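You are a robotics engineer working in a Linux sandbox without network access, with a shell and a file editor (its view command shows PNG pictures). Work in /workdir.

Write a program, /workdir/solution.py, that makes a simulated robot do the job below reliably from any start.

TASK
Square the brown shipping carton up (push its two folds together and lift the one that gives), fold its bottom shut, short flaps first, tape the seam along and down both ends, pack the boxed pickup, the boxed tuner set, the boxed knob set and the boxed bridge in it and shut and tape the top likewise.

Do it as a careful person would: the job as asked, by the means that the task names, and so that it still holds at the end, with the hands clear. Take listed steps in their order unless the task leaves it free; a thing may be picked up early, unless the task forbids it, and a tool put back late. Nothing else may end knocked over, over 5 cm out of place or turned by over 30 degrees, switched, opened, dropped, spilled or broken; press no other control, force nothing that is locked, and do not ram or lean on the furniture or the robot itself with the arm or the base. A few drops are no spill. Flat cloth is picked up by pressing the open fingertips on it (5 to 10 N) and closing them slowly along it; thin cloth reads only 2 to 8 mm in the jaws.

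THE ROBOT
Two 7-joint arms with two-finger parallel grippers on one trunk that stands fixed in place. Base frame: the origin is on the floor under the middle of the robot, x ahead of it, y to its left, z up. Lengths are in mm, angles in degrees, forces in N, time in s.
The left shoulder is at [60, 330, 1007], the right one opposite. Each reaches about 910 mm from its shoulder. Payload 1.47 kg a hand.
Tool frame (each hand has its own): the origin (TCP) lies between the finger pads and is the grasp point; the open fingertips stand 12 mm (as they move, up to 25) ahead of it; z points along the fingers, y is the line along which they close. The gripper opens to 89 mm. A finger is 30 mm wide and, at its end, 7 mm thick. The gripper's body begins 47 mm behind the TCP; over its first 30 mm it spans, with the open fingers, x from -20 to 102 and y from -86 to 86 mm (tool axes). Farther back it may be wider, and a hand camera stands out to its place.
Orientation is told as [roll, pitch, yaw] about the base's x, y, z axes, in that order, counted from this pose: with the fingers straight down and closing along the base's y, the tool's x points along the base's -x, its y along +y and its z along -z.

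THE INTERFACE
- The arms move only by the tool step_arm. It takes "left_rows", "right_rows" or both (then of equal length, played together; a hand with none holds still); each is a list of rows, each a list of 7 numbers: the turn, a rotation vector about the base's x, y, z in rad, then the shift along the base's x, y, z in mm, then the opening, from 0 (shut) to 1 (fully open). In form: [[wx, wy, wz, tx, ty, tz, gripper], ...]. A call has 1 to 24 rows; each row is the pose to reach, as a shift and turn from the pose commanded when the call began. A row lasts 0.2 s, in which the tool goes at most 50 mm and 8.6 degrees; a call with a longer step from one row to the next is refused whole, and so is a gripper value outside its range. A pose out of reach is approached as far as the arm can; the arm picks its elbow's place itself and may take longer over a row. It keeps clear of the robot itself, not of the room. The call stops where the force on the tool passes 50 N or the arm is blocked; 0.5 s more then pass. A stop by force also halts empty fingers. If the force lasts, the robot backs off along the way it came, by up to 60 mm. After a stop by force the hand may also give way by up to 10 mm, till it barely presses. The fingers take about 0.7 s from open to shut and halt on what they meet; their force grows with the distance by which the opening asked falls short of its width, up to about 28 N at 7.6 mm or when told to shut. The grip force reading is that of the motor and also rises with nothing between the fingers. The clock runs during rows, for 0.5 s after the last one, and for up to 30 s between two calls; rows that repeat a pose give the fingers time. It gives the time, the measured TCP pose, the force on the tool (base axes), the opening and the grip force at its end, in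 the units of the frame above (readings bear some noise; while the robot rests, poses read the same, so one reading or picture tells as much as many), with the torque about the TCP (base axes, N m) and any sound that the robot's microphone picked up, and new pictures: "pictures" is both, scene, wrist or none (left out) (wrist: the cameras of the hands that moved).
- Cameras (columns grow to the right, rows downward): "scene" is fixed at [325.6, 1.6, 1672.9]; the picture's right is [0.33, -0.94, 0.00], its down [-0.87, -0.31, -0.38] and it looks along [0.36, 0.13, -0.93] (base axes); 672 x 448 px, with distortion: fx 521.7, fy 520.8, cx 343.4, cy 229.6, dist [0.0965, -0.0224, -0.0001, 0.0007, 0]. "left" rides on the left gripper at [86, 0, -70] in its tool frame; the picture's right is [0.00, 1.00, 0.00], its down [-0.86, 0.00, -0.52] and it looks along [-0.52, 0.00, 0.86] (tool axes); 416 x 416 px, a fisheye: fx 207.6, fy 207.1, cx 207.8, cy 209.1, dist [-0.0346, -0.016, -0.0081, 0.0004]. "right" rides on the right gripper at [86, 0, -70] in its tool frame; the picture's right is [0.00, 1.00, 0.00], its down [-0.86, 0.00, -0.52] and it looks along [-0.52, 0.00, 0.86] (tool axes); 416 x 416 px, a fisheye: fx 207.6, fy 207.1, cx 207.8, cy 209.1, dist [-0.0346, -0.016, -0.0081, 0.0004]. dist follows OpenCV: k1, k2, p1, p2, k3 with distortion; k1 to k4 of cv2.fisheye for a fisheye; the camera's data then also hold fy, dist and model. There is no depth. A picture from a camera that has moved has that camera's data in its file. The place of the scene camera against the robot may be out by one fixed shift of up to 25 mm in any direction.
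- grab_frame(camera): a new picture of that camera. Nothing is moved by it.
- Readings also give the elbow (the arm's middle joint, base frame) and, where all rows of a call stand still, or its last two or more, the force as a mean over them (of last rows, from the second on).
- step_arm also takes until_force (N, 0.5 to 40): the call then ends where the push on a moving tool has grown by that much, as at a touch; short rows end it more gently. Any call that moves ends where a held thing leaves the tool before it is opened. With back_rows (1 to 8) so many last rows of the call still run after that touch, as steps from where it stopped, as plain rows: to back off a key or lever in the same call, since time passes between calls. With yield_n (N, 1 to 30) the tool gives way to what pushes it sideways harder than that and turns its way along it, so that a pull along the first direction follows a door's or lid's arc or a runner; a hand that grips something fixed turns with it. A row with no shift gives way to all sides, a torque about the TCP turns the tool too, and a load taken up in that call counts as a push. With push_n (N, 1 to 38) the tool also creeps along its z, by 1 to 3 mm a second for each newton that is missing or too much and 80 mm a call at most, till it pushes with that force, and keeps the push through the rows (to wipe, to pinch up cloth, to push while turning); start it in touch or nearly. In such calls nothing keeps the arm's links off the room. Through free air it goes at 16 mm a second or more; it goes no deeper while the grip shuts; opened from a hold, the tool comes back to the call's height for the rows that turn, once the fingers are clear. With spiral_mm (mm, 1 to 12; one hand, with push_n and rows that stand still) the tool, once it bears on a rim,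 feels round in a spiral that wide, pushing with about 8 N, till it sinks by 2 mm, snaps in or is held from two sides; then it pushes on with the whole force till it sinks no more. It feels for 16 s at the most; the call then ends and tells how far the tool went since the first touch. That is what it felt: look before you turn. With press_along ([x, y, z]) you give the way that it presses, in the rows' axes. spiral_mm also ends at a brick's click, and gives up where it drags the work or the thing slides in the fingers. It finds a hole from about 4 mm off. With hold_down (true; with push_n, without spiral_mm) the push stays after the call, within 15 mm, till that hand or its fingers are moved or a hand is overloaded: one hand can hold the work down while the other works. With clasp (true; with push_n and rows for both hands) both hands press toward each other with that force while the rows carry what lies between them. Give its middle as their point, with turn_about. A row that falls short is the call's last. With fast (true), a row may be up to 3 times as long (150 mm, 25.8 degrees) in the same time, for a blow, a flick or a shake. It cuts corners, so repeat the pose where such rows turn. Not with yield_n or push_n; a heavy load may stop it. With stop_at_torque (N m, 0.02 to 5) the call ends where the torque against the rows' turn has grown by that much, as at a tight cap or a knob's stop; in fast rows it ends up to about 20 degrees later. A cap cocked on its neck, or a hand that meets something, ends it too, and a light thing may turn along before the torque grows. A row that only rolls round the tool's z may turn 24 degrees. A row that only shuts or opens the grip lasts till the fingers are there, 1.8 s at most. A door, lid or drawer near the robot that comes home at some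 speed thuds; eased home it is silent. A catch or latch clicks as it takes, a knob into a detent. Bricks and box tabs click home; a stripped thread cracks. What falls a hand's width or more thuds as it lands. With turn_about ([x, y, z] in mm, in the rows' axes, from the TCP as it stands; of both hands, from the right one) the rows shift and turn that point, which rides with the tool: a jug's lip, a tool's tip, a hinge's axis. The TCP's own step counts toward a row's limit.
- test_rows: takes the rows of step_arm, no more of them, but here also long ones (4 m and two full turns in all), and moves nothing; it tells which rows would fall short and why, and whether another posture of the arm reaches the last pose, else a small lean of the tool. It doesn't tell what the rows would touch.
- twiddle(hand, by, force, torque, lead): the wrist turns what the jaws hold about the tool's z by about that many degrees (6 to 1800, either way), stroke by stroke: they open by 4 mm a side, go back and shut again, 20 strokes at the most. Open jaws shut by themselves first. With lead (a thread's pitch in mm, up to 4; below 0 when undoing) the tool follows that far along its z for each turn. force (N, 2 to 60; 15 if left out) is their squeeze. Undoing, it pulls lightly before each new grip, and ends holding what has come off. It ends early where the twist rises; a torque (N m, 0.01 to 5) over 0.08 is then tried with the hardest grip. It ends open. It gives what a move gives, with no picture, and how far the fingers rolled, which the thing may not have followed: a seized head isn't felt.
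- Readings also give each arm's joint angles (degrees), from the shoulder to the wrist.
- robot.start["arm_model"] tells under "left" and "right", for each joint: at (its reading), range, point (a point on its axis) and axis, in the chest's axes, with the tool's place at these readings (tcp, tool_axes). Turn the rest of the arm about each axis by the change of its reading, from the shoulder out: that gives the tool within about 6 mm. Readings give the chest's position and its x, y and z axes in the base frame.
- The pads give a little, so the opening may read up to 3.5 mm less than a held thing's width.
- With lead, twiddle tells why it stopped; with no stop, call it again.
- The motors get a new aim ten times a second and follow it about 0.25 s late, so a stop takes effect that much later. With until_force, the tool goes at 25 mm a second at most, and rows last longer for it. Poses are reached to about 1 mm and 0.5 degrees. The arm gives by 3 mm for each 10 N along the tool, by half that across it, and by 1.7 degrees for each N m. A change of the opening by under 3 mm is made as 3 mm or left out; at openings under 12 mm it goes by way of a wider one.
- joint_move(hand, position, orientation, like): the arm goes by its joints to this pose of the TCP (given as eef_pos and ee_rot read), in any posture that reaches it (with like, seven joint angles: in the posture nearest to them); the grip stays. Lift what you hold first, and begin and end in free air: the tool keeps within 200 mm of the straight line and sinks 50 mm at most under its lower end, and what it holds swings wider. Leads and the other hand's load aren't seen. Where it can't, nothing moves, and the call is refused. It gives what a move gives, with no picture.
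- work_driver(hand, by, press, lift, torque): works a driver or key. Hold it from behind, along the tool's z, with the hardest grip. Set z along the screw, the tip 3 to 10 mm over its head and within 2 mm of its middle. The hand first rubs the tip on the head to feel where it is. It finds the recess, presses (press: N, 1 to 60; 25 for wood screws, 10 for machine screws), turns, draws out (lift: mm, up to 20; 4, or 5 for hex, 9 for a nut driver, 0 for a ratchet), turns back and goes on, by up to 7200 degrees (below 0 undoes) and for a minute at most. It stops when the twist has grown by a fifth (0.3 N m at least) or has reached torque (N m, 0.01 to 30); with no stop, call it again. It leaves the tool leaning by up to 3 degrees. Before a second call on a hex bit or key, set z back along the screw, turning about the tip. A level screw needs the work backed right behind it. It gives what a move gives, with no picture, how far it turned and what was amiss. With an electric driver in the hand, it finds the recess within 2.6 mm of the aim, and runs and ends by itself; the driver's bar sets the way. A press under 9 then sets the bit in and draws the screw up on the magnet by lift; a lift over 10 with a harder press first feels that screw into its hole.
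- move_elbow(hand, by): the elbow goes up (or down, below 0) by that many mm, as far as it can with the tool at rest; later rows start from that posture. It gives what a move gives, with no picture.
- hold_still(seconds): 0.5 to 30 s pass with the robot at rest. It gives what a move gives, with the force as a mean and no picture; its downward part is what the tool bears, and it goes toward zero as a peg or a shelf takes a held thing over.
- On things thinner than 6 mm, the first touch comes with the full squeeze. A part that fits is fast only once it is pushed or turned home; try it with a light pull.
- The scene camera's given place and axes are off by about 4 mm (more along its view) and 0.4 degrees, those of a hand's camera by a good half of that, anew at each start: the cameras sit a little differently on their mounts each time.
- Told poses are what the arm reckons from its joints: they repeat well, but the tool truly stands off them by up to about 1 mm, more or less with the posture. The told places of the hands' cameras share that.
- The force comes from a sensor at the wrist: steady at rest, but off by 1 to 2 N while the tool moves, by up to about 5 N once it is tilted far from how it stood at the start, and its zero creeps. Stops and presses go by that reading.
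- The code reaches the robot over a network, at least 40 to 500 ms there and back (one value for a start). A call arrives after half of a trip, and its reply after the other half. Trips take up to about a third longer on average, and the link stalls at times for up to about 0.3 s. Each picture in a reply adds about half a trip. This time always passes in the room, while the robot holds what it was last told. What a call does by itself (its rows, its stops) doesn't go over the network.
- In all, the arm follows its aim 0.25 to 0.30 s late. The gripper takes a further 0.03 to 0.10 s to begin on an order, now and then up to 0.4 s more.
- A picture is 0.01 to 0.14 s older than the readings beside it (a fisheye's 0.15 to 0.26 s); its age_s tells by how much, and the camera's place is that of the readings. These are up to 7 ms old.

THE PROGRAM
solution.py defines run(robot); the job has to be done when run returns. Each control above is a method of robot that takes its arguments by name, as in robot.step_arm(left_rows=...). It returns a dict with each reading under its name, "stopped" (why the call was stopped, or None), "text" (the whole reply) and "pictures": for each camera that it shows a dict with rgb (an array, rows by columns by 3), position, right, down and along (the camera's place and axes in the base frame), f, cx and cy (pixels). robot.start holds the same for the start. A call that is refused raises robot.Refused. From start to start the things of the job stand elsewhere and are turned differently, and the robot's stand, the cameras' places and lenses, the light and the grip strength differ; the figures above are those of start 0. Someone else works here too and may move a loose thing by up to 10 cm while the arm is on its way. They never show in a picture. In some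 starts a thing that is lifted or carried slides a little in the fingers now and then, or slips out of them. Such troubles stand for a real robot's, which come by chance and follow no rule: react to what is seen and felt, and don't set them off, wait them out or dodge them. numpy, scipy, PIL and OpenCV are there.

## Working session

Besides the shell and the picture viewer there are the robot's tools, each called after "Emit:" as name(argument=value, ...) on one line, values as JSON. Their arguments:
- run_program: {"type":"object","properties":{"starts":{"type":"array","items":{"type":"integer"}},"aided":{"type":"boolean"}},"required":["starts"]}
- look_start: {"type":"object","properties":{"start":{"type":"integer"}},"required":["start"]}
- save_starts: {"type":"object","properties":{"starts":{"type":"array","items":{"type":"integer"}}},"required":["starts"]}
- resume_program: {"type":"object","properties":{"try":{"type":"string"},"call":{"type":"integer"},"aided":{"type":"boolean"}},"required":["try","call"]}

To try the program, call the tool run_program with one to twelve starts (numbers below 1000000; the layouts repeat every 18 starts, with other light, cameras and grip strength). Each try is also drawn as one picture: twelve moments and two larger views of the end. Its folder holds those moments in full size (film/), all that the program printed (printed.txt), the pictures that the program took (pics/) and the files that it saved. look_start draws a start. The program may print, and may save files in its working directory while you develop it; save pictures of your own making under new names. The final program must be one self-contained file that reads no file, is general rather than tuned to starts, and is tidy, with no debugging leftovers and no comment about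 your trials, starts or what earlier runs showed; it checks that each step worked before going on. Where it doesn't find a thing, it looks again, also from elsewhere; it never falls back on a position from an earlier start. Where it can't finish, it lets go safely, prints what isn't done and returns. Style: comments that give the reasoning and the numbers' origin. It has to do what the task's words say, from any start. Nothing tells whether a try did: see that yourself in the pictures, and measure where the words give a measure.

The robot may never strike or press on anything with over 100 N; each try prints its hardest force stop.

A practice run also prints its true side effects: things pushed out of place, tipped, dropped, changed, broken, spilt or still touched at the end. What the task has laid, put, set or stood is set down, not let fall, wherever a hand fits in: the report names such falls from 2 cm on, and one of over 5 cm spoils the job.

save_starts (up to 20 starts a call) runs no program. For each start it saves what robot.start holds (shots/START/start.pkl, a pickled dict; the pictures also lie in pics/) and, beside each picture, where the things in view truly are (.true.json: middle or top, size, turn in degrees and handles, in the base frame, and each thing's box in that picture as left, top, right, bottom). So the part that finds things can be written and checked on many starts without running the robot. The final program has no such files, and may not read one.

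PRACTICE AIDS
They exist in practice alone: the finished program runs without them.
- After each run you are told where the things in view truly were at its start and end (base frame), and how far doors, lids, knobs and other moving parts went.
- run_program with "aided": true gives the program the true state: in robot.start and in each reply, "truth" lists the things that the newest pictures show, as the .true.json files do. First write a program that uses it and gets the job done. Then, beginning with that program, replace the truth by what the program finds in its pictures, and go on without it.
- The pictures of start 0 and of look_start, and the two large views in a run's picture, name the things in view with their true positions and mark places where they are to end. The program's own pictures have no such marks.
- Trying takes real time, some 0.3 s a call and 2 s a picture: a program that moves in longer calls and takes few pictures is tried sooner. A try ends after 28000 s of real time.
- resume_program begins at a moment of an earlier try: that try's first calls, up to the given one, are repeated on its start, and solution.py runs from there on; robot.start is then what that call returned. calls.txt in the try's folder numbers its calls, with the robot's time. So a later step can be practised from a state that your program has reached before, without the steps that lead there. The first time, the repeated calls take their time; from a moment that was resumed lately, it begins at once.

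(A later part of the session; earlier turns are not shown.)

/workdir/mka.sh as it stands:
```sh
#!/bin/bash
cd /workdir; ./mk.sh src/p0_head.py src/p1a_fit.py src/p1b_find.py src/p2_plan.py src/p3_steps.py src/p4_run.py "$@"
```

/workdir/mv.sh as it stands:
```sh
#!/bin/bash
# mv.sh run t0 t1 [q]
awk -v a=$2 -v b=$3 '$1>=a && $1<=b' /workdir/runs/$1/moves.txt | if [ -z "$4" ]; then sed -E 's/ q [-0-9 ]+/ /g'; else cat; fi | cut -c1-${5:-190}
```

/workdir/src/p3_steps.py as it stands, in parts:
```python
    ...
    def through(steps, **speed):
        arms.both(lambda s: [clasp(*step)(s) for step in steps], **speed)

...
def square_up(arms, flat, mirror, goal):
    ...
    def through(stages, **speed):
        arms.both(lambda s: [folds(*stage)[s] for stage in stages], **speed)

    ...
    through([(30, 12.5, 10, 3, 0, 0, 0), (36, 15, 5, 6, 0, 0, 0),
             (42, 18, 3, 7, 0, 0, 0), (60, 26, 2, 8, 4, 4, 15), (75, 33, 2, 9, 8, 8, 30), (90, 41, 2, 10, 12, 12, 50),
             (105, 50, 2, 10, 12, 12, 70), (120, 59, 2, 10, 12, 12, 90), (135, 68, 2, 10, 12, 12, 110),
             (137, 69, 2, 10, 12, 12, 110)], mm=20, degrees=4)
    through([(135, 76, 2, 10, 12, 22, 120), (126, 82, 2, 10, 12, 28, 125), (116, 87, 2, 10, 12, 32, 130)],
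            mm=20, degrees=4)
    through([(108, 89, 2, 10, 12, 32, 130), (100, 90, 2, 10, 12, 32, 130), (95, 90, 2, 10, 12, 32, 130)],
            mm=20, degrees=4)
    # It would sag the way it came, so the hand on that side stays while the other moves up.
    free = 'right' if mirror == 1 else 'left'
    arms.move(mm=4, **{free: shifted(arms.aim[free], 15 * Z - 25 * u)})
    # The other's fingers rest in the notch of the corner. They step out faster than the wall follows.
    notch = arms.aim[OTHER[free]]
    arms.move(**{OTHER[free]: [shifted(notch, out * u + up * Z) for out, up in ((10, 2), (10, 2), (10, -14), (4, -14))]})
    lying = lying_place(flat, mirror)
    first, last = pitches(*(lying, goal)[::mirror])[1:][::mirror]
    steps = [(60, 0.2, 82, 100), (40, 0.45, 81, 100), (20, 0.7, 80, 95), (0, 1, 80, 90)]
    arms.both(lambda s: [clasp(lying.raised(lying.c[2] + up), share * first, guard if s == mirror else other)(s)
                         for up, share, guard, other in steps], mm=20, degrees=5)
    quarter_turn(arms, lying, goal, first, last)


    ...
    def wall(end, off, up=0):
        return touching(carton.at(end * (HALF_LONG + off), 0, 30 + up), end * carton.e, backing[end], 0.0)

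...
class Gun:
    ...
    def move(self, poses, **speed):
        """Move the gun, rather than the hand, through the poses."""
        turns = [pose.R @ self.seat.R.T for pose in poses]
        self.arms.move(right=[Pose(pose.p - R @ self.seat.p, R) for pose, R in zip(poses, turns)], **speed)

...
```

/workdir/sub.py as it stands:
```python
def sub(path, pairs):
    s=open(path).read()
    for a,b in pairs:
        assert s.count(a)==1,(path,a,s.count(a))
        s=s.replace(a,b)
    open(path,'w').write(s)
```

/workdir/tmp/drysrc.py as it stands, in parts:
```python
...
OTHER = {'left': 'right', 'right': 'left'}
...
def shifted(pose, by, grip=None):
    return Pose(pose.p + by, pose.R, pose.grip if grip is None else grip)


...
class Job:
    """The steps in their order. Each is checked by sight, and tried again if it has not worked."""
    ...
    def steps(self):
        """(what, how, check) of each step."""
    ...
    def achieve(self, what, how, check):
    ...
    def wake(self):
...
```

Emit:
run_program(starts=[0,4,9,11,15], aided=true)

```text
start 0: the program ran to its end; ended at 858 s after 386 calls; force stops 0; side effects: none; picture: runs/044_start0/film.png
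truly, at the start (base frame, mm): boxed pickup middle [758.0, 323.0, 758.0], turned 79.0 degrees; brown shipping carton inside top [570.0, 120.0, 818.0], turned -90.0 degrees; boxed tuner set middle [822.0, 186.0, 757.0], turned -99.0 degrees; boxed knob set middle [638.0, 279.0, 755.0], turned 81.0 degrees; boxed bridge middle [824.0, -74.0, 754.0], turned 12.0 degrees; brown shipping carton left bottom flap middle [530.0, 150.0, 748.0], turned to 0.0 degrees (shut 90.0, open 0.0); brown shipping carton left wall middle [615.0, 150.0, 748.0], turned to 2.0 degrees (shut 90.0, open 0.0); brown shipping carton front bottom flap middle [526.0, 120.0, 742.0], turned to 0.0 degrees (shut 90.0, open 0.0); brown shipping carton back bottom flap middle [526.0, -30.0, 751.0], turned to 0.0 degrees (shut 90.0, open 0.0); brown shipping carton left top flap middle [700.0, 150.0, 748.0], turned to 0.0 degrees (shut 90.0, open 0.0); brown shipping carton back wall middle [615.0, -30.0, 751.0], turned to 178.0 degrees (shut 90.0, open 0.0); wound copper coil middle [705.0, 500.0, 746.0], turned -90.0 degrees; brown shipping carton front top flap middle [704.0, 120.0, 742.0], turned to 0.0 degrees (shut 90.0, open 0.0); red tape gun middle [614.0, -232.0, 769.0], turned 0.0 degrees; flat ceramic magnet middle [755.0, 500.0, 743.0], turned -90.0 degrees
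truly, at the end (base frame, mm): brown shipping carton middle [563.0, 137.0, 792.0], turned -7.0 degrees; brown shipping carton right top flap middle [624.0, 51.0, 839.0], turned to 89.7 degrees (shut 90.0, open 0.0); brown shipping carton back top flap middle [553.0, 22.0, 843.0], turned to 90.0 degrees (shut 90.0, open 0.0); brown shipping carton left top flap middle [488.0, 70.0, 839.0], turned to 89.7 degrees (shut 90.0, open 0.0); brown shipping carton right wall middle [662.0, 47.0, 792.0], turned to 88.3 degrees (shut 90.0, open 0.0); brown shipping carton left wall middle [450.0, 73.0, 792.0], turned to 88.3 degrees (shut 90.0, open 0.0); brown shipping carton front top flap middle [559.0, 99.0, 843.0], turned to 90.1 degrees (shut 90.0, open 0.0); brown shipping carton back wall middle [548.0, -16.0, 792.0], turned to 91.7 degrees (shut 90.0, open 0.0); red tape gun middle [613.0, -228.0, 769.0], turned 0.0 degrees; carton leaflet middle [1004.0, 30.0, 873.0], turned -90.0 degrees
truly, parts that move: brown shipping carton left bottom flap turns from 90 (shut) to 0 (open) degrees: 0 at the start, 0 to 124.3 on the way, 89.7 at the end; brown shipping carton left wall turns from 90 (shut) to 0 (open) degrees: 2 at the start, 2 to 135 on the way, 88.3 at the end; brown shipping carton front bottom flap turns from 90 (shut) to 0 (open) degrees: 0 at the start, -0.1 to 90.3 on the way, 90 at the end; brown shipping carton back bottom flap turns from 90 (shut) to 0 (open) degrees: 0 at the start, -0.1 to 90.3 on the way, 90 at the end; brown shipping carton left top flap turns from 90 (shut) to 0 (open) degrees: 0 at the start, 0 to 109.2 on the way, 89.7 at the end; brown shipping carton back wall turns from 90 (shut) to 0 (open) degrees: 178 at the start, 45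 to 178 on the way, 91.7 at the end; brown shipping carton front top flap turns from 90 (shut) to 0 (open) degrees: 0 at the start, -0.9 to 90.1 on the way, 90.1 at the end; brown shipping carton back top flap turns from 90 (shut) to 0 (open) degrees: 0 at the start, -1.3 to 90.1 on the way, 90 at the end
[562] Trying to pack the bridge: the bridge is no longer where it was.

start 4: the program ran to its end; ended at 184 s after 116 calls; force stops 1, the hardest at 54 N; side effects: none; picture: runs/044_start4/film.png
truly, at the start (base frame, mm): brown shipping carton middle [569.0, 23.0, 742.0], turned 98.0 degrees; boxed pickup middle [758.0, 165.0, 758.0], turned -164.0 degrees; brown shipping carton inside top [613.0, 30.0, 818.0], turned 98.0 degrees; boxed tuner set middle [781.0, -78.0, 757.0], turned -122.0 degrees; boxed knob set middle [564.0, -168.0, 755.0], turned 90.0 degrees; boxed bridge middle [670.0, -233.0, 754.0], turned -12.0 degrees; brown shipping carton back top flap middle [460.0, 159.0, 751.0], turned to 0.0 degrees (shut 90.0, open 0.0); red tape gun middle [585.0, -388.0, 769.0], turned -4.0 degrees; brown shipping carton back wall middle [548.0, 172.0, 751.0], turned to 178.0 degrees (shut 90.0, open 0.0); brown shipping carton left top flap middle [489.0, -19.0, 748.0], turned to 0.0 degrees (shut 90.0, open 0.0); brown shipping carton front top flap middle [481.0, 11.0, 742.0], turned to 0.0 degrees (shut 90.0, open 0.0); brown shipping carton back bottom flap middle [636.0, 184.0, 751.0], turned to 0.0 degrees (shut 90.0, open 0.0); brown shipping carton left wall middle [573.0, -6.0, 748.0], turned to 2.0 degrees (shut 90.0, open 0.0); brown shipping carton left bottom flap middle [657.0, 6.0, 748.0], turned to 0.0 degrees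 (shut 90.0, open 0.0); wound copper coil middle [655.0, 350.0, 746.0], turned -90.0 degrees; brown shipping carton front bottom flap middle [657.0, 36.0, 742.0], turned to 0.0 degrees (shut 90.0, open 0.0)
truly, at the end (base frame, mm): brown shipping carton middle [478.0, -58.0, 843.0], turned 93.0 degrees; boxed pickup middle [758.0, 165.0, 758.0], turned -164.0 degrees; boxed tuner set middle [781.0, -78.0, 757.0], turned -122.0 degrees; boxed knob set middle [564.0, -168.0, 755.0], turned 90.0 degrees; boxed bridge middle [670.0, -233.0, 754.0], turned -12.0 degrees; brown shipping carton back wall middle [470.0, 96.0, 845.0], turned to 107.2 degrees (shut 90.0, open 0.0); brown shipping carton back top flap middle [382.0, 91.0, 845.0], turned to -0.0 degrees (shut 90.0, open 0.0); brown shipping carton left top flap middle [391.0, -16.0, 946.0], turned to 0.2 degrees (shut 90.0, open 0.0); brown shipping carton left wall middle [476.0, -12.0, 946.0], turned to 72.8 degrees (shut 90.0, open 0.0); brown shipping carton back bottom flap middle [559.0, 100.0, 845.0], turned to -0.0 degrees (shut 90.0, open 0.0); brown shipping carton front top flap middle [390.0, -62.0, 843.0], turned to 0.0 degrees (shut 90.0, open 0.0); brown shipping carton left bottom flap middle [561.0, -8.0, 946.0], turned to 0.0 degrees (shut 90.0, open 0.0); red tape gun middle [585.0, -388.0, 769.0], turned -4.0 degrees; brown shipping carton front bottom flap middle [567.0, -53.0, 843.0], turned to 0.0 degrees (shut 90.0, open 0.0); wound copper coil middle [655.0, 350.0, 746.0], turned -90.0 degrees; flat ceramic magnet middle [705.0, 350.0, 743.0], turned -90.0 degrees
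truly, parts that move: brown shipping carton back top flap turns from 90 (shut) to 0 (open) degrees: 0 at the start, 0 to 0 on the way, -0 at the end; brown shipping carton back wall turns from 90 (shut) to 0 (open) degrees: 178 at the start, 45 to 178 on the way, 107.2 at the end; brown shipping carton left top flap turns from 90 (shut) to 0 (open) degrees: 0 at the start, 0 to 0.2 on the way, 0.2 at the end; brown shipping carton front top flap turns from 90 (shut) to 0 (open) degrees: 0 at the start, 0 to 0 on the way, 0 at the end; brown shipping carton back bottom flap turns from 90 (shut) to 0 (open) degrees: 0 at the start, 0 to 0 on the way, -0 at the end; brown shipping carton left wall turns from 90 (shut) to 0 (open) degrees: 2 at the start, 2 to 135 on the way, 72.8 at the end; brown shipping carton left bottom flap turns from 90 (shut) to 0 (open) degrees: 0 at the start, 0 to 0 on the way, 0 at the end; brown shipping carton front bottom flap turns from 90 (shut) to 0 (open) degrees: 0 at the start, 0 to 0 on the way, 0 at the end
[66] Trying to square the carton up: stopped in row 8 (right hand): the force on the tool passed its limit at 54 N (the readings are from after the stop); the commanded pose is now the measured one.
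[114] Trying to square the carton up: the carton is not to be seen as it should stand.
[126] Trying to square the carton up: not to be seen: carton.
[140] Trying to square the carton up: not to be seen: carton.
[155] Trying to square the carton up: not to be seen: carton.
[170] Trying to square the carton up: not to be seen: carton.
[184] Stopped: five tries to square the carton up failed. Not done: square the carton up; fold the short bottom flaps; fold the long bottom flaps; tape the bottom; turn the carton over; pack the pickup; pack the tuner set; pack the knob set; pack the bridge; fold the short top flaps; fold the long top flaps; tape the top; put the gun back.

start 9: the program ran to its end; ended at 135 s after 86 calls; force stops 1, the hardest at 51 N; side effects: none; picture: runs/044_start9/film.png
truly, at the start (base frame, mm): boxed pickup middle [624.0, 225.0, 758.0], turned -115.0 degrees; brown shipping carton inside top [450.0, 33.0, 818.0], turned -104.0 degrees; boxed tuner set middle [712.0, 43.0, 757.0], turned -86.0 degrees; boxed knob set middle [693.0, -93.0, 755.0], turned 67.0 degrees; boxed bridge middle [708.0, -205.0, 754.0], turned -69.0 degrees; brown shipping carton back wall middle [458.0, -123.0, 751.0], turned to 178.0 degrees (shut 90.0, open 0.0); brown shipping carton back bottom flap middle [371.0, -102.0, 751.0], turned to 0.0 degrees (shut 90.0, open 0.0); brown shipping carton back top flap middle [544.0, -144.0, 751.0], turned to 0.0 degrees (shut 90.0, open 0.0); brown shipping carton left bottom flap middle [417.0, 72.0, 748.0], turned to 0.0 degrees (shut 90.0, open 0.0); red tape gun middle [505.0, -347.0, 769.0], turned 0.0 degrees; brown shipping carton front bottom flap middle [407.0, 44.0, 742.0], turned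 to 0.0 degrees (shut 90.0, open 0.0); brown shipping carton left wall middle [500.0, 52.0, 748.0], turned to 2.0 degrees (shut 90.0, open 0.0); brown shipping carton front top flap middle [579.0, 2.0, 742.0], turned to 0.0 degrees (shut 90.0, open 0.0); brown shipping carton left top flap middle [583.0, 32.0, 748.0], turned to 0.0 degrees (shut 90.0, open 0.0); wound copper coil middle [605.0, 400.0, 746.0], turned -90.0 degrees; flat ceramic magnet middle [655.0, 400.0, 743.0], turned -90.0 degrees
truly, at the end (base frame, mm): brown shipping carton middle [509.0, 59.0, 843.0], turned -105.0 degrees; boxed pickup middle [624.0, 225.0, 758.0], turned -115.0 degrees; boxed tuner set middle [712.0, 43.0, 757.0], turned -86.0 degrees; boxed knob set middle [693.0, -93.0, 755.0], turned 67.0 degrees; boxed bridge middle [708.0, -205.0, 754.0], turned -69.0 degrees; brown shipping carton left bottom flap middle [416.0, 37.0, 946.0], turned to 0.0 degrees (shut 90.0, open 0.0); brown shipping carton back wall middle [469.0, -89.0, 845.0], turned to 107.3 degrees (shut 90.0, open 0.0); brown shipping carton front bottom flap middle [424.0, 82.0, 843.0], turned to 0.0 degrees (shut 90.0, open 0.0); red tape gun middle [505.0, -347.0, 769.0], turned 0.0 degrees; brown shipping carton back top flap middle [555.0, -112.0, 845.0], turned to 0.0 degrees (shut 90.0, open 0.0); brown shipping carton left wall middle [497.0, 15.0, 946.0], turned to 72.7 degrees (shut 90.0, open 0.0); brown shipping carton back bottom flap middle [383.0, -66.0, 845.0], turned to 0.0 degrees (shut 90.0, open 0.0); brown shipping carton left top flap middle [579.0, -7.0, 946.0], turned to 0.0 degrees (shut 90.0, open 0.0); wound copper coil middle [605.0, 400.0, 746.0], turned -90.0 degrees; brown shipping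 carton front top flap middle [595.0, 36.0, 843.0], turned to 0.2 degrees (shut 90.0, open 0.0); flat ceramic magnet middle [655.0, 400.0, 743.0], turned -90.0 degrees
truly, parts that move: brown shipping carton back wall turns from 90 (shut) to 0 (open) degrees: 178 at the start, 45 to 178 on the way, 107.3 at the end; brown shipping carton back bottom flap turns from 90 (shut) to 0 (open) degrees: 0 at the start, 0 to 0 on the way, 0 at the end; brown shipping carton back top flap turns from 90 (shut) to 0 (open) degrees: 0 at the start, 0 to 0 on the way, 0 at the end; brown shipping carton left bottom flap turns from 90 (shut) to 0 (open) degrees: 0 at the start, 0 to 0 on the way, 0 at the end; brown shipping carton front bottom flap turns from 90 (shut) to 0 (open) degrees: 0 at the start, 0 to 0 on the way, 0 at the end; brown shipping carton left wall turns from 90 (shut) to 0 (open) degrees: 2 at the start, 2 to 135 on the way, 72.7 at the end; brown shipping carton front top flap turns from 90 (shut) to 0 (open) degrees: 0 at the start, 0 to 0.2 on the way, 0.2 at the end; brown shipping carton left top flap turns from 90 (shut) to 0 (open) degrees: 0 at the start, 0 to 0 on the way, 0 at the end
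[22] Trying to square the carton up: stopped in row 6 (left hand): the force on the tool passed its limit at 51 N (the readings are from after the stop); the commanded pose is now the measured one.
[70] Trying to square the carton up: the carton is not to be seen as it should stand.
[82] Trying to square the carton up: not to be seen: carton.
[96] Trying to square the carton up: not to be seen: carton.
[109] Trying to square the carton up: not to be seen: carton.
[121] Trying to square the carton up: not to be seen: carton.
[134] Stopped: five tries to square the carton up failed. Not done: square the carton up; fold the short bottom flaps; fold the long bottom flaps; tape the bottom; turn the carton over; pack the pickup; pack the tuner set; pack the knob set; pack the bridge; fold the short top flaps; fold the long top flaps; tape the top; put the gun back.

start 11: the program ran to its end; ended at 615 s after 345 calls; force stops 0; side effects: none; picture: runs/044_start11/film.png
truly, at the start (base frame, mm): boxed pickup middle [640.0, 157.0, 758.0], turned 39.0 degrees; brown shipping carton inside top [508.0, -37.0, 818.0], turned -83.0 degrees; boxed tuner set middle [772.0, 50.0, 757.0], turned 0.0 degrees; boxed knob set middle [758.0, -42.0, 755.0], turned 152.0 degrees; boxed bridge middle [770.0, -293.0, 754.0], turned 107.0 degrees; brown shipping carton back bottom flap middle [484.0, -191.0, 751.0], turned to 0.0 degrees (shut 90.0, open 0.0); brown shipping carton back wall middle [572.0, -180.0, 751.0], turned to 178.0 degrees (shut 90.0, open 0.0); brown shipping carton left bottom flap middle [464.0, -12.0, 748.0], turned to 0.0 degrees (shut 90.0, open 0.0); red tape gun middle [556.0, -345.0, 769.0], turned -8.0 degrees; brown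 shipping carton front bottom flap middle [464.0, -43.0, 742.0], turned to 0.0 degrees (shut 90.0, open 0.0); brown shipping carton left wall middle [548.0, -1.0, 748.0], turned to 2.0 degrees (shut 90.0, open 0.0); brown shipping carton left top flap middle [632.0, 10.0, 748.0], turned to 0.0 degrees (shut 90.0, open 0.0); brown shipping carton back top flap middle [660.0, -168.0, 751.0], turned to 0.0 degrees (shut 90.0, open 0.0); wound copper coil middle [655.0, 350.0, 746.0], turned -90.0 degrees; brown shipping carton front top flap middle [640.0, -20.0, 742.0], turned to 0.0 degrees (shut 90.0, open 0.0); flat ceramic magnet middle [705.0, 350.0, 743.0], turned -90.0 degrees
truly, at the end (base frame, mm): brown shipping carton middle [524.0, 57.0, 792.0], turned -17.0 degrees; brown shipping carton right top flap middle [570.0, -38.0, 839.0], turned to 89.7 degrees (shut 90.0, open 0.0); brown shipping carton back top flap middle [496.0, -55.0, 843.0], turned to 89.5 degrees (shut 90.0, open 0.0); brown shipping carton right wall middle [607.0, -48.0, 792.0], turned to 87.6 degrees (shut 90.0, open 0.0); brown shipping carton left top flap middle [439.0, 4.0, 839.0], turned to 89.7 degrees (shut 90.0, open 0.0); brown shipping carton left wall middle [402.0, 14.0, 792.0], turned to 87.6 degrees (shut 90.0, open 0.0); brown shipping carton front top flap middle [513.0, 21.0, 843.0], turned to 89.5 degrees (shut 90.0, open 0.0); brown shipping carton back wall middle [485.0, -92.0, 792.0], turned to 92.4 degrees (shut 90.0, open 0.0); red tape gun middle [556.0, -346.0, 769.0], turned -7.0 degrees; carton leaflet middle [967.0, -101.0, 873.0], turned -82.0 degrees
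truly, parts that move: brown shipping carton back bottom flap turns from 90 (shut) to 0 (open) degrees: 0 at the start, -1.4 to 90.3 on the way, 90 at the end; brown shipping carton back wall turns from 90 (shut) to 0 (open) degrees: 178 at the start, 45 to 178 on the way, 92.4 at the end; brown shipping carton left bottom flap turns from 90 (shut) to 0 (open) degrees: 0 at the start, 0 to 122.4 on the way, 89.7 at the end; brown shipping carton front bottom flap turns from 90 (shut) to 0 (open) degrees: 0 at the start, -1.3 to 90.3 on the way, 90 at the end; brown shipping carton left wall turns from 90 (shut) to 0 (open) degrees: 2 at the start, 2 to 135 on the way, 87.6 at the end; brown shipping carton left top flap turns from 90 (shut) to 0 (open) degrees: 0 at the start, 0 to 110.4 on the way, 89.7 at the end; brown shipping carton back top flap turns from 90 (shut) to 0 (open) degrees: 0 at the start, -1.5 to 89.5 on the way, 89.5 at the end; brown shipping carton front top flap turns from 90 (shut) to 0 (open) degrees: 0 at the start, -1.3 to 89.5 on the way, 89.5 at the end

start 15: the program ran to its end; ended at 696 s after 391 calls; force stops 0; side effects: none; picture: runs/044_start15/film.png
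truly, at the start (base frame, mm): boxed pickup middle [587.0, 227.0, 758.0], turned -99.0 degrees; brown shipping carton inside top [528.0, 37.0, 818.0], turned -96.0 degrees; boxed tuner set middle [713.0, 159.0, 757.0], turned 161.0 degrees; boxed knob set middle [758.0, -66.0, 755.0], turned 126.0 degrees; boxed bridge middle [754.0, -226.0, 754.0], turned 87.0 degrees; brown shipping carton left bottom flap middle [491.0, 71.0, 748.0], turned to 0.0 degrees (shut 90.0, open 0.0); brown shipping carton back bottom flap middle [468.0, -107.0, 751.0], turned to 0.0 degrees (shut 90.0, open 0.0); brown shipping carton right bottom flap middle [468.0, -138.0, 744.0], turned to -0.0 degrees (shut 90.0, open 0.0); brown shipping carton front bottom flap middle [484.0, 42.0, 742.0], turned to 0.0 degrees (shut 90.0, open 0.0); brown shipping carton left wall middle [576.0, 62.0, 748.0], turned to 2.0 degrees (shut 90.0, open 0.0); brown shipping carton right wall middle [552.0, -147.0, 744.0], turned to 2.0 degrees (shut 90.0, open 0.0); brown shipping carton back wall middle [556.0, -117.0, 751.0], turned to 178.0 degrees (shut 90.0, open 0.0); red tape gun middle [550.0, -334.0, 769.0], turned -5.0 degrees; brown shipping carton right top flap middle [637.0, -157.0, 744.0], turned to -0.0 degrees (shut 90.0, open 0.0); brown shipping carton left top flap middle [660.0, 52.0, 748.0], turned to 0.0 degrees (shut 90.0, open 0.0); brown shipping carton back top flap middle [644.0, -127.0, 751.0], turned to 0.0 degrees (shut 90.0, open 0.0)
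truly, at the end (base frame, mm): brown shipping carton middle [520.0, 104.0, 792.0], turned -13.0 degrees; brown shipping carton right top flap middle [570.0, 12.0, 839.0], turned to 89.8 degrees (shut 90.0, open 0.0); brown shipping carton back top flap middle [495.0, -9.0, 843.0], turned to 90.1 degrees (shut 90.0, open 0.0); brown shipping carton right wall middle [607.0, 4.0, 792.0], turned to 89.1 degrees (shut 90.0, open 0.0); brown shipping carton left top flap middle [436.0, 45.0, 839.0], turned to 89.8 degrees (shut 90.0, open 0.0); brown shipping carton left wall middle [399.0, 53.0, 792.0], turned to 89.1 degrees (shut 90.0, open 0.0); brown shipping carton front top flap middle [511.0, 66.0, 843.0], turned to 90.1 degrees (shut 90.0, open 0.0); brown shipping carton back wall middle [487.0, -47.0, 792.0], turned to 90.9 degrees (shut 90.0, open 0.0); red tape gun middle [550.0, -333.0, 769.0], turned -5.0 degrees; carton leaflet middle [935.0, -7.0, 873.0], turned -84.0 degrees
truly, parts that move: brown shipping carton left bottom flap turns from 90 (shut) to 0 (open) degrees: 0 at the start, 0 to 124.4 on the way, 89.7 at the end; brown shipping carton back bottom flap turns from 90 (shut) to 0 (open) degrees: 0 at the start, -0.1 to 90.3 on the way, 90 at the end; brown shipping carton right bottom flap turns from 90 (shut) to 0 (open) degrees: -0 at the start, -0 to 121.6 on the way, 89.7 at the end; brown shipping carton front bottom flap turns from 90 (shut) to 0 (open) degrees: 0 at the start, 0 to 90.3 on the way, 90 at the end; brown shipping carton left wall turns from 90 (shut) to 0 (open) degrees: 2 at the start, 2 to 135 on the way, 89.1 at the end; brown shipping carton right wall turns from 90 (shut) to 0 (open) degrees: 2 at the start, 2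 to 135 on the way, 89.1 at the end; brown shipping carton back wall turns from 90 (shut) to 0 (open) degrees: 178 at the start, 45 to 178 on the way, 90.9 at the end; brown shipping carton right top flap turns from 90 (shut) to 0 (open) degrees: -0 at the start, -0 to 110.4 on the way, 89.8 at the end
```

```bash
cd /workdir; ./mv.sh 044_start4 30 110 | cut -c1-200; echo; ./mv.sh 044_start9 0 65 | cut -c1-200
```

```text
31.9 slide_flat:1088 |l 464 159 772 F 1.5 2.7 6.2 w63/1 |r 476 -60 770 F 2.2 0.7 5.3 w63/1 
33.3 slide_flat:1089 |l 461 158 822 F -0.3 -0.2 0.2 w62/0 |r 474 -61 822 F 0.3 0.1 0.3 w62/0 
36.0 rise:1679 |l 460 158 1032 F -0.4 0.2 -0.1 w62/0 |r 475 -61 1031 F 0.2 0.0 0.5 w62/0 
38.3 travel:1684 |l 520 200 1060 F -0.1 -0.1 -0.3 w89/0 |r 520 -200 1060 F 0.6 -0.2 0.1 w89/0 
45.4 square:1770 |l 479 166 882 F -0.2 0.2 -0.1 w62/0 |r 494 -53 882 F 0.4 -0.4 1.0 w62/0 
46.5 approach:1734 |l 479 166 807 F -0.4 0.2 0.3 w62/0 |r 493 -53 808 F 0.7 0.0 0.6 w62/0 
48.2 square:1773 |l 478 162 784 F 0.1 0.2 -0.1 w62/0 |r 494 -58 784 F 0.2 -0.7 0.2 w62/0 
49.5 slide_flat:1084 |l 479 162 772 F -2.6 1.4 7.9 w63/2 |r 495 -58 771 F -0.5 -2.3 4.6 w62/1 
50.4 slide_flat:1086 |r 495 -58 771 F -0.8 -2.3 5.3 w62/1 
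51.3 slide_flat:1086 |r 496 -58 770 F -1.0 -2.4 5.6 w62/2 
52.9 slide_flat:1088 |l 462 165 772 F 1.4 -0.6 5.8 w62/1 |r 476 -54 770 F 2.1 -0.9 4.7 w62/1 
54.5 slide_flat:1089 |l 459 165 822 F -0.2 0.1 -0.2 w62/0 |r 474 -54 822 F 0.4 -0.2 0.0 w62/0 
56.4 rise:1679 |l 459 166 1032 F 0.0 0.2 -0.4 w62/0 |r 473 -54 1032 F 0.7 0.0 -0.4 w62/0 
57.9 travel:1684 |l 519 200 1060 F -0.3 0.2 -0.2 w89/0 |r 520 -200 1060 F 0.7 0.0 -0.2 w89/0 
64.7 square:1770 |l 460 262 882 F -0.1 0.1 0.0 w62/0 |r 483 -143 882 F 0.6 0.1 0.6 w62/0 
65.8 approach:1734 |l 461 262 806 F -0.3 0.9 0.1 w62/0 |r 484 -142 807 F 0.3 -0.3 -0.1 w62/0 
67.5 square:1773 |l 459 263 784 F 0.0 0.3 -0.3 w62/0 |r 483 -142 784 F 0.5 -0.3 0.0 w62/0 
69.0 square_up:1171 |l 459 263 764 F -0.3 0.2 0.0 w62/0 |r 483 -142 764 F 0.3 -0.1 0.2 w62/0 
70.9 square_up:1177 |l 459 253 764 F -2.8 28.4 3.2 w62/0 |r 484 -134 764 F 1.4 -26.5 4.6 w62/1 
71.7 square_up:1177 |l 459 253 764 F -4.2 33.6 4.6 w62/2 |r 484 -134 764 F 1.9 -30.9 5.2 w62/1 
75.0 square_up:1182 |l 459 249 791 F -3.1 31.7 3.6 w62/1 |r 483 -134 789 F 1.7 -31.5 2.1 w62/0 
76.5 square_up:1185 |l 459 247 801 F -2.5 23.9 3.8 w62/0 |r 483 -132 800 F 1.5 -25.1 3.0 w62/0 
80.4 square_up:1192 |l 471 59 887 F -0.6 6.5 -3.3 w62/0 |r 483 -117 956 F 1.2 -6.1 2.4 w62/0 
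82.5 square_up:1196 |l 468 117 816 F 0.0 1.3 -0.5 w62/0 |r 479 -70 968 F 0.1 -0.9 3.0 w62/0 
84.3 square_up:1198 |l 466 134 769 F -0.7 0.7 -0.4 w62/0 |r 478 -59 970 F -0.3 -0.8 4.4 w62/1 
86.6 square_up:1202 |l 465 159 784 F 0.0 0.3 -0.2 w62/0 
88.1 square_up:1205 |r 480 -62 968 F -4.5 -1.9 22.5 w65/8 
90.3 square_up:1209 |l 467 160 909 F 0.3 0.0 -0.1 w62/0 |r 485 -68 948 F 1.2 0.8 -0.1 w62/0 stopped in row 8 (right hand): the force on the tool passed its limit at 54
92.6 let_go:1669 |l 469 174 928 F -0.1 0.1 -0.2 w62/0 |r 492 -85 970 F 1.0 -1.0 1.3 w62/1 
94.7 rise:1679 |l 470 175 1031 F -0.1 0.2 -0.2 w62/0 |r 493 -85 1034 F 0.0 -0.2 -0.3 w62/0 
96.3 travel:1684 |l 520 201 1059 F -0.3 0.8 -0.1 w89/0 |r 521 -202 1062 F 0.2 -0.1 -0.2 w89/0 
101.2 travel:1684 |l 599 150 1059 F -0.1 0.1 0.0 w89/0 |r 602 -152 1062 F 0.3 0.1 0.9 w89/0 
105.7 travel:1684 |l 429 301 1059 F 0.4 0.3 0.0 w89/0 |r 431 -302 1062 F 0.2 0.0 0.2 w89/0 

12.4 wake:1692 |l 519 200 1060 F -0.2 0.2 0.0 w89/0 |r 521 -200 1060 F -0.2 0.1 0.0 w89/0 
13.7 travel:1684 |l 519 200 1060 F -0.2 0.0 0.0 w89/0 |r 521 -200 1060 F 0.0 0.0 0.0 w89/0 
21.1 square:1770 |l 524 148 881 F -0.1 -0.3 0.3 w62/0 |r 429 -247 882 F 0.1 0.0 0.2 w62/0 
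22.1 approach:1734 |l 524 148 807 F 0.0 0.1 0.4 w62/0 |r 429 -247 806 F 0.0 -0.2 -0.2 w62/0 
23.8 square:1773 |l 523 148 783 F -0.4 -0.3 -0.2 w62/0 |r 428 -247 784 F 0.1 -0.2 0.3 w62/0 
25.3 square_up:1171 |l 523 148 764 F -0.3 0.2 0.1 w62/0 |r 429 -247 764 F 0.0 -0.2 0.1 w62/0 
27.1 square_up:1177 |l 522 140 765 F 4.2 24.1 3.6 w63/1 |r 430 -237 763 F -5.7 -27.2 5.9 w63/1 
28.0 square_up:1177 |l 522 140 765 F 5.6 28.9 4.6 w63/1 |r 430 -237 763 F -7.3 -33.6 7.3 w63/1 
31.2 square_up:1182 |l 521 141 791 F 4.5 30.4 2.0 w63/1 |r 430 -233 789 F -7.5 -30.4 3.2 w62/0 
32.7 square_up:1185 |l 521 139 801 F 3.6 25.4 2.9 w63/1 |r 431 -231 800 F -5.1 -23.0 3.7 w62/0 
36.6 square_up:1192 |l 517 124 955 F 0.8 5.6 1.8 w62/1 |r 476 -48 888 F -1.3 -5.4 -2.9 w62/0 
38.6 square_up:1196 |l 506 78 968 F -0.3 0.9 2.1 w62/0 |r 462 -105 816 F -0.4 -1.2 -0.5 w62/0 
40.3 square_up:1198 |l 503 68 970 F -0.3 0.7 4.3 w62/1 |r 458 -122 768 F -0.3 -0.4 -0.6 w62/0 
42.5 square_up:1202 |r 452 -147 783 F -0.4 -0.1 0.1 w62/0 
45.0 square_up:1205 |l 505 70 969 F -5.3 3.2 23.0 w65/9 
46.7 square_up:1209 |l 506 75 963 F -0.2 0.7 -0.1 w58/0 |r 452 -147 859 F 0.0 0.5 1.0 w62/0 stopped in row 6 (left hand): the force on the tool passed its limit at 51 
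48.1 let_go:1669 |l 509 86 984 F -0.3 0.1 -0.2 w63/0 |r 446 -161 876 F -0.2 -0.1 0.2 w62/0 
49.6 rise:1679 |l 509 87 1032 F -0.2 0.2 -0.2 w63/0 |r 445 -161 1030 F -0.4 -0.1 -0.1 w62/0 
51.2 travel:1684 |l 521 200 1060 F -0.1 -0.1 0.1 w88/0 |r 520 -201 1058 F -0.2 -0.1 -0.3 w89/0 
56.8 travel:1684 |l 601 150 1060 F -0.1 0.3 0.8 w88/0 |r 600 -149 1058 F 0.3 -0.3 0.6 w89/0 
62.0 travel:1684 |l 431 300 1060 F -0.3 0.2 0.2 w88/0 |r 428 -300 1058 F 0.1 -0.1 0.2 w89/0 
```

View /workdir/runs/044_start11/film.png

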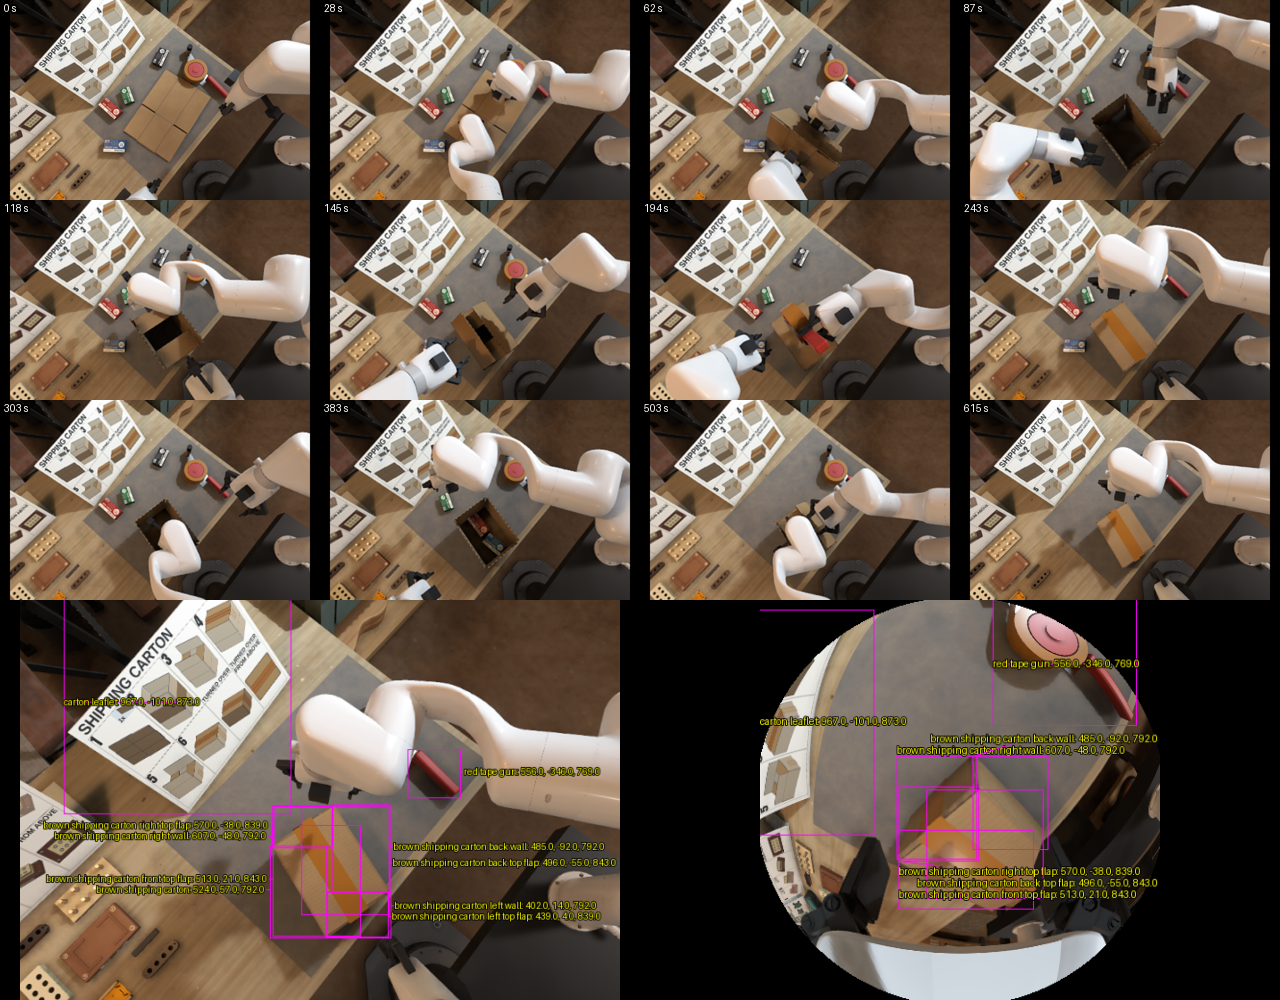

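```bash
cd /workdir && grep -v "flap_angle\|seat" runs/044_start0/dev.txt | cut -c1-175
```

```text
16 wake.survey.spot gun  (571, -251) turned 1 [0.7] err -0.8 -2.4 +0.7 t0.5
16 wake.survey.spot box bridge (823, -71) turned 23 [0.67, 0.45, 0.42] err -0.3 +3.6 +11.5 t0.7
16 wake.survey.spot box knob set (637, 279) turned 81 [0.73, 0.56, 0.53] err +0.3 +1.2 -0.3 t0.6
16 wake.survey.spot flat  (614, 47) turned 0 [0.52, 0.39, 0.38] err -0.5 +2.3 +0.2 t0.6
16 wake.survey.spot box tuner set (821, 189) turned -98 [0.77, 0.61, 0.6] err -2.6 -1.2 +0.8 t0.6
16 wake.survey.spot box pickup (756, 325) turned 79 [0.77, 0.5, 0.47] err +1.2 +2.4 +0.1 t0.6
== square the carton up 16.4
28 _ach.square.approach.spot flat  (615, 47) turned 0 [0.44, 0.44, 0.31] err +0.2 +1.8 +0.3 t0.5
45 _ach.square.survey.spot gun  (572, -252) turned 1 [0.7, 0.7] err -0.4 -2.7 +0.7 t0.6
45 _ach.square.survey.spot box bridge (824, -71) turned 23 [0.67, 0.67, 0.45] err +0.4 +3.1 +10.6 t0.6
45 _ach.square.survey.spot box knob set (637, 279) turned 81 [0.73, 0.73, 0.56] err +0.3 +1.2 +0.2 t0.6
45 _ach.square.survey.spot flat  (547, 38) turned 0 [0.49, 0.38, 0.37] err -0.9 +1.7 +0.1 t0.7
45 _ach.square.survey.spot box tuner set (821, 189) turned -99 [0.76, 0.76, 0.61] err -2.4 -1.2 +0.4 t0.6
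45 _ach.square.survey.spot box pickup (756, 324) turned 79 [0.78, 0.78, 0.5] err +0.9 +2.1 +0.1 t0.6
55 _ach.square.approach.spot flat  (548, 37) turned 0 [0.45, 0.44, 0.37] err +0.4 +0.7 +0.2 t0.4
106 _ach.stands.look.see carton  ((550, 59) turned -7, [0, 0]) [0.37] err +0.8 -1.6 -0.5 z866 tilt90 leftW=90 t0.7
== fold the short bottom flaps 106.1
110 _ach.fold_short.look.see carton  ((550, 60) turned -6, [0, 0]) [0.37, 0.32] err +0.8 -1.1 -0.2 z866 tilt90 leftW=90 t1.3
152 _ach.creased.look.see carton  ((551, 59) turned -5, [60, 0]) [0.33, 0.33, 0.27] err -1.6 -0.8 +0.3 z866 tilt90 leftB=67 leftW=87 rightB=67 t1.9
== fold the long bottom flaps 151.8
178 _ach.creased.look.see carton  ((552, 63) turned -6, [88, 48]) [0.42, 0.32, 0.32] err -2.2 -2.4 -0.9 z866 tilt90 backB=52 frontB=45 frontT=2 leftB=88 leftW=88 rightB=89 t2.
== tape the bottom 178.4
183 _ach.tape.look.see carton  ((552, 63) turned -6, [88, 48]) [0.4, 0.3] err -2.2 -2.4 -1.2 z866 tilt90 backB=52 frontB=45 frontT=2 leftB=88 leftW=88 rightB=89 t1.1
191 _ach.tape.see carton  ((549, 65) turned -5, [90, 90]) [0.37] err -4.2 +1.2 -0.5 z866 tilt90 backB=88 frontB=88 frontT=2 leftB=90 leftW=88 rightB=90 t0.5
198 _ach.tape.fetch_gun.approach.spot gun  (573, -248) turned 0 [0.78, 0.78] err +0.8 +0.6 +0.0 t0.3
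200 _ach.tape.fetch_gun.approach.spot gun  (573, -249) turned 0 [0.78, 0.78] err +0.8 +0.3 +0.2 t0.3
283 _ach.tape.return_gun.spot gun  (573, -247) turned 1 [0.79, 0.79] err +1.5 +0.5 -0.1 t0.3
292 _ach.taped.look.see carton  ((549, 67) turned -4, [90, 90]) [0.36, 0.35] err -2.3 -0.5 -0.6 z866 tilt90 backB=90 frontB=90 leftB=90 leftW=88 rightB=90 t1.4
292 _ach.taped tape_shows  True   t0.0
298 _ach.taped tape_shows  True   t0.0
298 _ach.taped tape_shows  True   t0.0
== turn the carton over 297.8
303 _ach.turn_over.look.see carton  ((548, 67) turned -4, [90, 90]) [0.37] err -2.6 -0.8 -0.9 z866 tilt90 backB=90 frontB=90 leftB=90 leftW=88 rightB=90 t0.7
343 _ach.upright.look.see carton  ((552, 60) turned -7, [0, 0]) [0.39] err +2.9 -0.6 +0.0 z792 tilt90 backB=90 frontB=90 leftB=90 leftW=88 rightB=90 t0.7
== pack the pickup 342.9
357 _ach.pack.fetch.approach.spot box pickup (757, 320) turned 79 [0.77, 0.76, 0.46] err -3.1 +0.5 -0.3 t0.3
360 _ach.pack.fetch.approach.spot box pickup (757, 321) turned 79 [0.78, 0.78, 0.52] err -2.2 +0.2 +0.1 t0.3
374 _ach.pack.stow.see carton  ((552, 60) turned -6, [0, 0]) [0.4] err +3.9 -0.9 +1.3 z792 tilt90 backB=90 frontB=90 leftB=90 leftW=88 rightB=90 t0.5
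398 _ach.packed.see carton  ((549, 59) turned -6, [0, 0]) [0.41] err +4.3 -0.7 +1.1 z792 tilt90 backB=90 frontB=90 leftB=90 leftW=88 rightB=90 t0.6
   packed pickup [0.81, 0.68] ('-1.6 +0.6 +0.1', 765.0, 0)
== pack the tuner set 397.9
405 _ach.pack.fetch.approach.spot box tuner set (823, 185) turned -100 [0.84, 0.84, 0.55] err +1.0 +1.6 -1.1 t0.3
408 _ach.pack.fetch.approach.spot box tuner set (823, 186) turned -99 [0.83, 0.82, 0.6] err +0.1 +0.7 -0.4 t0.2
421 _ach.pack.fetch.spot box tuner set (818, 216) turned -99 [0.8, 0.55, 0.44] err +1.3 +1.7 +0.4 t0.4
425 _ach.pack.fetch.approach.spot box tuner set (819, 216) turned -99 [0.87, 0.87, 0.56] err +1.3 +2.3 -0.4 t0.3
428 _ach.pack.fetch.approach.spot box tuner set (817, 216) turned -100 [0.81, 0.8, 0.63] err +1.6 +0.5 -1.1 t0.3
439 _ach.pack.fetch.spot box tuner set (815, 247) turned -99 [0.79, 0.57, 0.57] err +0.6 +2.0 +0.4 t0.4
446 _ach.pack.fetch.approach.spot box tuner set (813, 245) turned -100 [0.77, 0.76, 0.48] err +2.5 +0.4 -1.1 t0.3
448 _ach.pack.fetch.approach.spot box tuner set (813, 246) turned -99 [0.83, 0.82, 0.55] err +1.8 -0.2 -0.4 t0.3
462 _ach.pack.stow.see carton  ((549, 60) turned -6, [0, 0]) [0.39] err +4.5 +0.5 +0.8 z792 tilt90 backB=90 frontB=90 leftB=90 leftW=88 rightB=90 t0.5
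485 _ach.packed.see carton  ((554, 58) turned -7, [0, 0]) [0.4] err +1.1 -1.6 +0.5 z792 tilt90 backB=90 frontB=90 leftB=90 leftW=88 rightB=90 t0.6
   packed tuner set [0.83, 0.69] ('+3.4 +1.9 -0.5', 764.0, 0)
== pack the knob set 485.2
499 _ach.pack.fetch.approach.spot box knob set (637, 280) turned 80 [0.8, 0.79, 0.35] err +0.5 +0.9 -0.8 t0.2
501 _ach.pack.fetch.approach.spot box knob set (638, 280) turned 81 [0.74, 0.74, 0.61] err +0.5 +0.6 -0.3 t0.2
521 _ach.pack.stow.see carton  ((554, 59) turned -6, [0, 0]) [0.39] err +1.1 -1.4 +0.6 z792 tilt90 backB=90 frontB=90 leftB=90 leftW=88 rightB=90 t0.4
542 _ach.packed.see carton  ((554, 58) turned -7, [0, 0]) [0.41] err +1.1 -1.9 +0.4 z792 tilt90 backB=90 frontB=90 leftB=90 leftW=88 rightB=90 t0.6
   packed knob set [0.83, 0.67] ('+2.5 +2.2 -0.2', 796.0, 0)
== pack the bridge 542.0
562 _ach.pack.fetch.approach.spot box bridge (827, -74) turned 12 [0.67, 0.65, 0.38] err +2.7 -0.3 +0.0 t0.2
!!! Trying to pack the bridge: the bridge is no longer where it was.
571 _ach.survey.spot gun  (571, -251) turned 1 [0.69, 0.69] err -0.5 -2.9 -0.1 t0.5
571 _ach.survey.spot box bridge (825, -75) turned 15 [0.66, 0.65, 0.45] err +0.9 -1.4 +3.0 t0.5
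583 _ach.pack.fetch.approach.spot box bridge (827, -73) turned 12 [0.69, 0.63, 0.41] err +2.7 -0.0 +0.0 t0.2
586 _ach.pack.fetch.approach.spot box bridge (826, -74) turned 12 [0.72, 0.36, 0.3] err +2.1 -0.0 -0.4 t0.2
597 _ach.pack.fetch.spot box bridge (771, -93) turned 11 [0.66, 0.41, 0.4] err +3.9 +0.7 -0.8 t0.3
603 _ach.pack.fetch.approach.spot box bridge (768, -94) turned 12 [0.69, 0.69, 0.41] err +1.4 +0.6 +0.0 t0.2
606 _ach.pack.fetch.approach.spot box bridge (768, -94) turned 12 [0.66, 0.66, 0.34] err +1.2 +0.3 +0.4 t0.2
617 _ach.pack.fetch.spot box bridge (757, -67) turned 12 [0.69, 0.44, 0.42] err +1.3 +1.3 -0.4 t0.3
622 _ach.pack.fetch.approach.spot box bridge (757, -68) turned 12 [0.76, 0.76, 0.54] err +1.5 +0.5 -0.4 t0.2
626 _ach.pack.fetch.approach.spot box bridge (758, -69) turned 11 [0.74, 0.74, 0.32] err +1.8 -0.1 -0.8 t0.2
639 _ach.pack.stow.see carton  ((555, 60) turned -7, [0, 0]) [0.42] err +2.4 -0.1 +0.5 z792 tilt90 backB=90 frontB=90 leftB=90 leftW=88 rightB=90 t0.5
659 _ach.packed.see carton  ((555, 59) turned -7, [0, 0]) [0.42] err +2.4 -0.4 +0.4 z792 tilt90 backB=90 frontB=90 leftB=90 leftW=88 rightB=90 t0.6
   packed bridge [0.7, 0.57] ('+2.7 +0.5 -0.6', 797.0, 0)
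== fold the short top flaps 659.4
665 _ach.fold_short.look.see carton  ((555, 59) turned -7, [0, 0]) [0.39, 0.34] err +2.1 -0.9 +0.2 z792 tilt90 backB=90 frontB=90 leftB=90 leftW=88 rightB=90 t1.1
706 _ach.creased.look.see carton  ((555, 60) turned -7, [60, 0]) [0.4, 0.34, 0.28] err +1.7 -1.2 -0.2 z792 tilt90 backB=90 frontB=90 leftB=90 leftT=58 leftW=88 rightB=90 right
== fold the long top flaps 706.3
734 _ach.creased.look.see carton  ((554, 57) turned -7, [88, 48]) [0.41, 0.32, 0.31] err +1.0 -3.5 -0.1 z792 tilt90 backB=90 backT=51 frontB=90 frontT=43 leftB=90 leftT=88 lef
== tape the top 733.9
738 _ach.tape.look.see carton  ((554, 57) turned -7, [88, 48]) [0.4, 0.3] err +0.5 -3.7 -0.4 z792 tilt90 backB=90 backT=51 frontB=90 frontT=43 leftB=90 leftT=88 leftW=88 right
746 _ach.tape.see carton  ((557, 59) turned -7, [90, 90]) [0.4] err +3.8 -1.3 +0.3 z792 tilt90 backB=90 backT=87 frontB=90 frontT=88 leftB=90 leftT=90 leftW=88 rightB=90 right
753 _ach.tape.fetch_gun.approach.spot gun  (573, -247) turned 1 [0.78, 0.78] err +1.4 +0.9 -0.3 t0.3
756 _ach.tape.fetch_gun.approach.spot gun  (573, -247) turned 1 [0.78, 0.78] err +1.4 +0.5 -0.3 t0.3
839 _ach.tape.return_gun.spot gun  (573, -245) turned 0 [0.79, 0.79] err +1.8 +0.0 +0.4 t0.3
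846 _ach.taped.look.see carton  ((558, 61) turned -7, [90, 90]) [0.35, 0.33, 0.31] err +4.2 +0.7 +0.3 z792 tilt90 backB=90 backT=90 frontB=90 frontT=90 leftB=90 leftT=90 leftW
846 _ach.taped tape_shows  True   t0.0
852 _ach.taped tape_shows  True   t0.0
852 _ach.taped tape_shows  True   t0.0
== put the gun back 852.0
```

```bash
cd /workdir && cat > tmp/ed.py <<'EOF'
from sub import sub
sub('src/p3_steps.py', [
("""    # It would sag the way it came, so the hand on that side stays while the other moves up.
    free = 'right' if mirror == 1 else 'left'
    arms.move(mm=4, **{free: shifted(arms.aim[free], 15 * Z - 25 * u)})
    # The other's fingers rest in the notch of the corner. They step out faster than the wall follows.
    notch = arms.aim[OTHER[free]]
    arms.move(**{OTHER[free]: [shifted(notch, out * u + up * Z) for out, up in ((10, 2), (10, 2), (10, -14), (4, -14))]})
""",
"""    # The upper fingers rest in the groove of their corner. Leaning by more than
    # their angle of friction (under 45 degrees), they slide out of it and down the wall.
    through([(95, 90, 2, 10, lean, 32, 130) for lean in (28, 44, 60)], degrees=6)
    through([(95, 90, 2, 55, 60, 32, 130)], mm=4)
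    # It would sag the way it came, so the hand on that side stays while the other moves up.
    free = 'right' if mirror == 1 else 'left'
    arms.move(mm=4, **{free: shifted(arms.aim[free], 15 * Z - 25 * u)})
""")])
EOF
./py tmp/ed.py
cat > src/x2.py <<'EOF'


def run(robot):
    job = Job(robot)
    job.wake()
    job.achieve(*job.steps()[0])
EOF
./mka.sh src/p9_dev.py src/x2.py; ./py dry.py 4 9 0 2>&1 | cut -c1-170
```

```text
built
#### start 4
    flat (559, 98) turned 8 -> (479, 58) turned 3
    site (500, 40) turned -6 time 486 calls 239
#### start 9
    site (490, 40) turned -6 time 456 calls 223
    ! grasp_box:1533 l stretch 637
#### start 0
    flat (615, 45) turned 0 -> (545, 35) turned 0
    pull tuner set left [-15.  26.   0.]
    pull bridge right [-56. -21.   0.]
    site (550, 60) turned -6 time 493 calls 247
```

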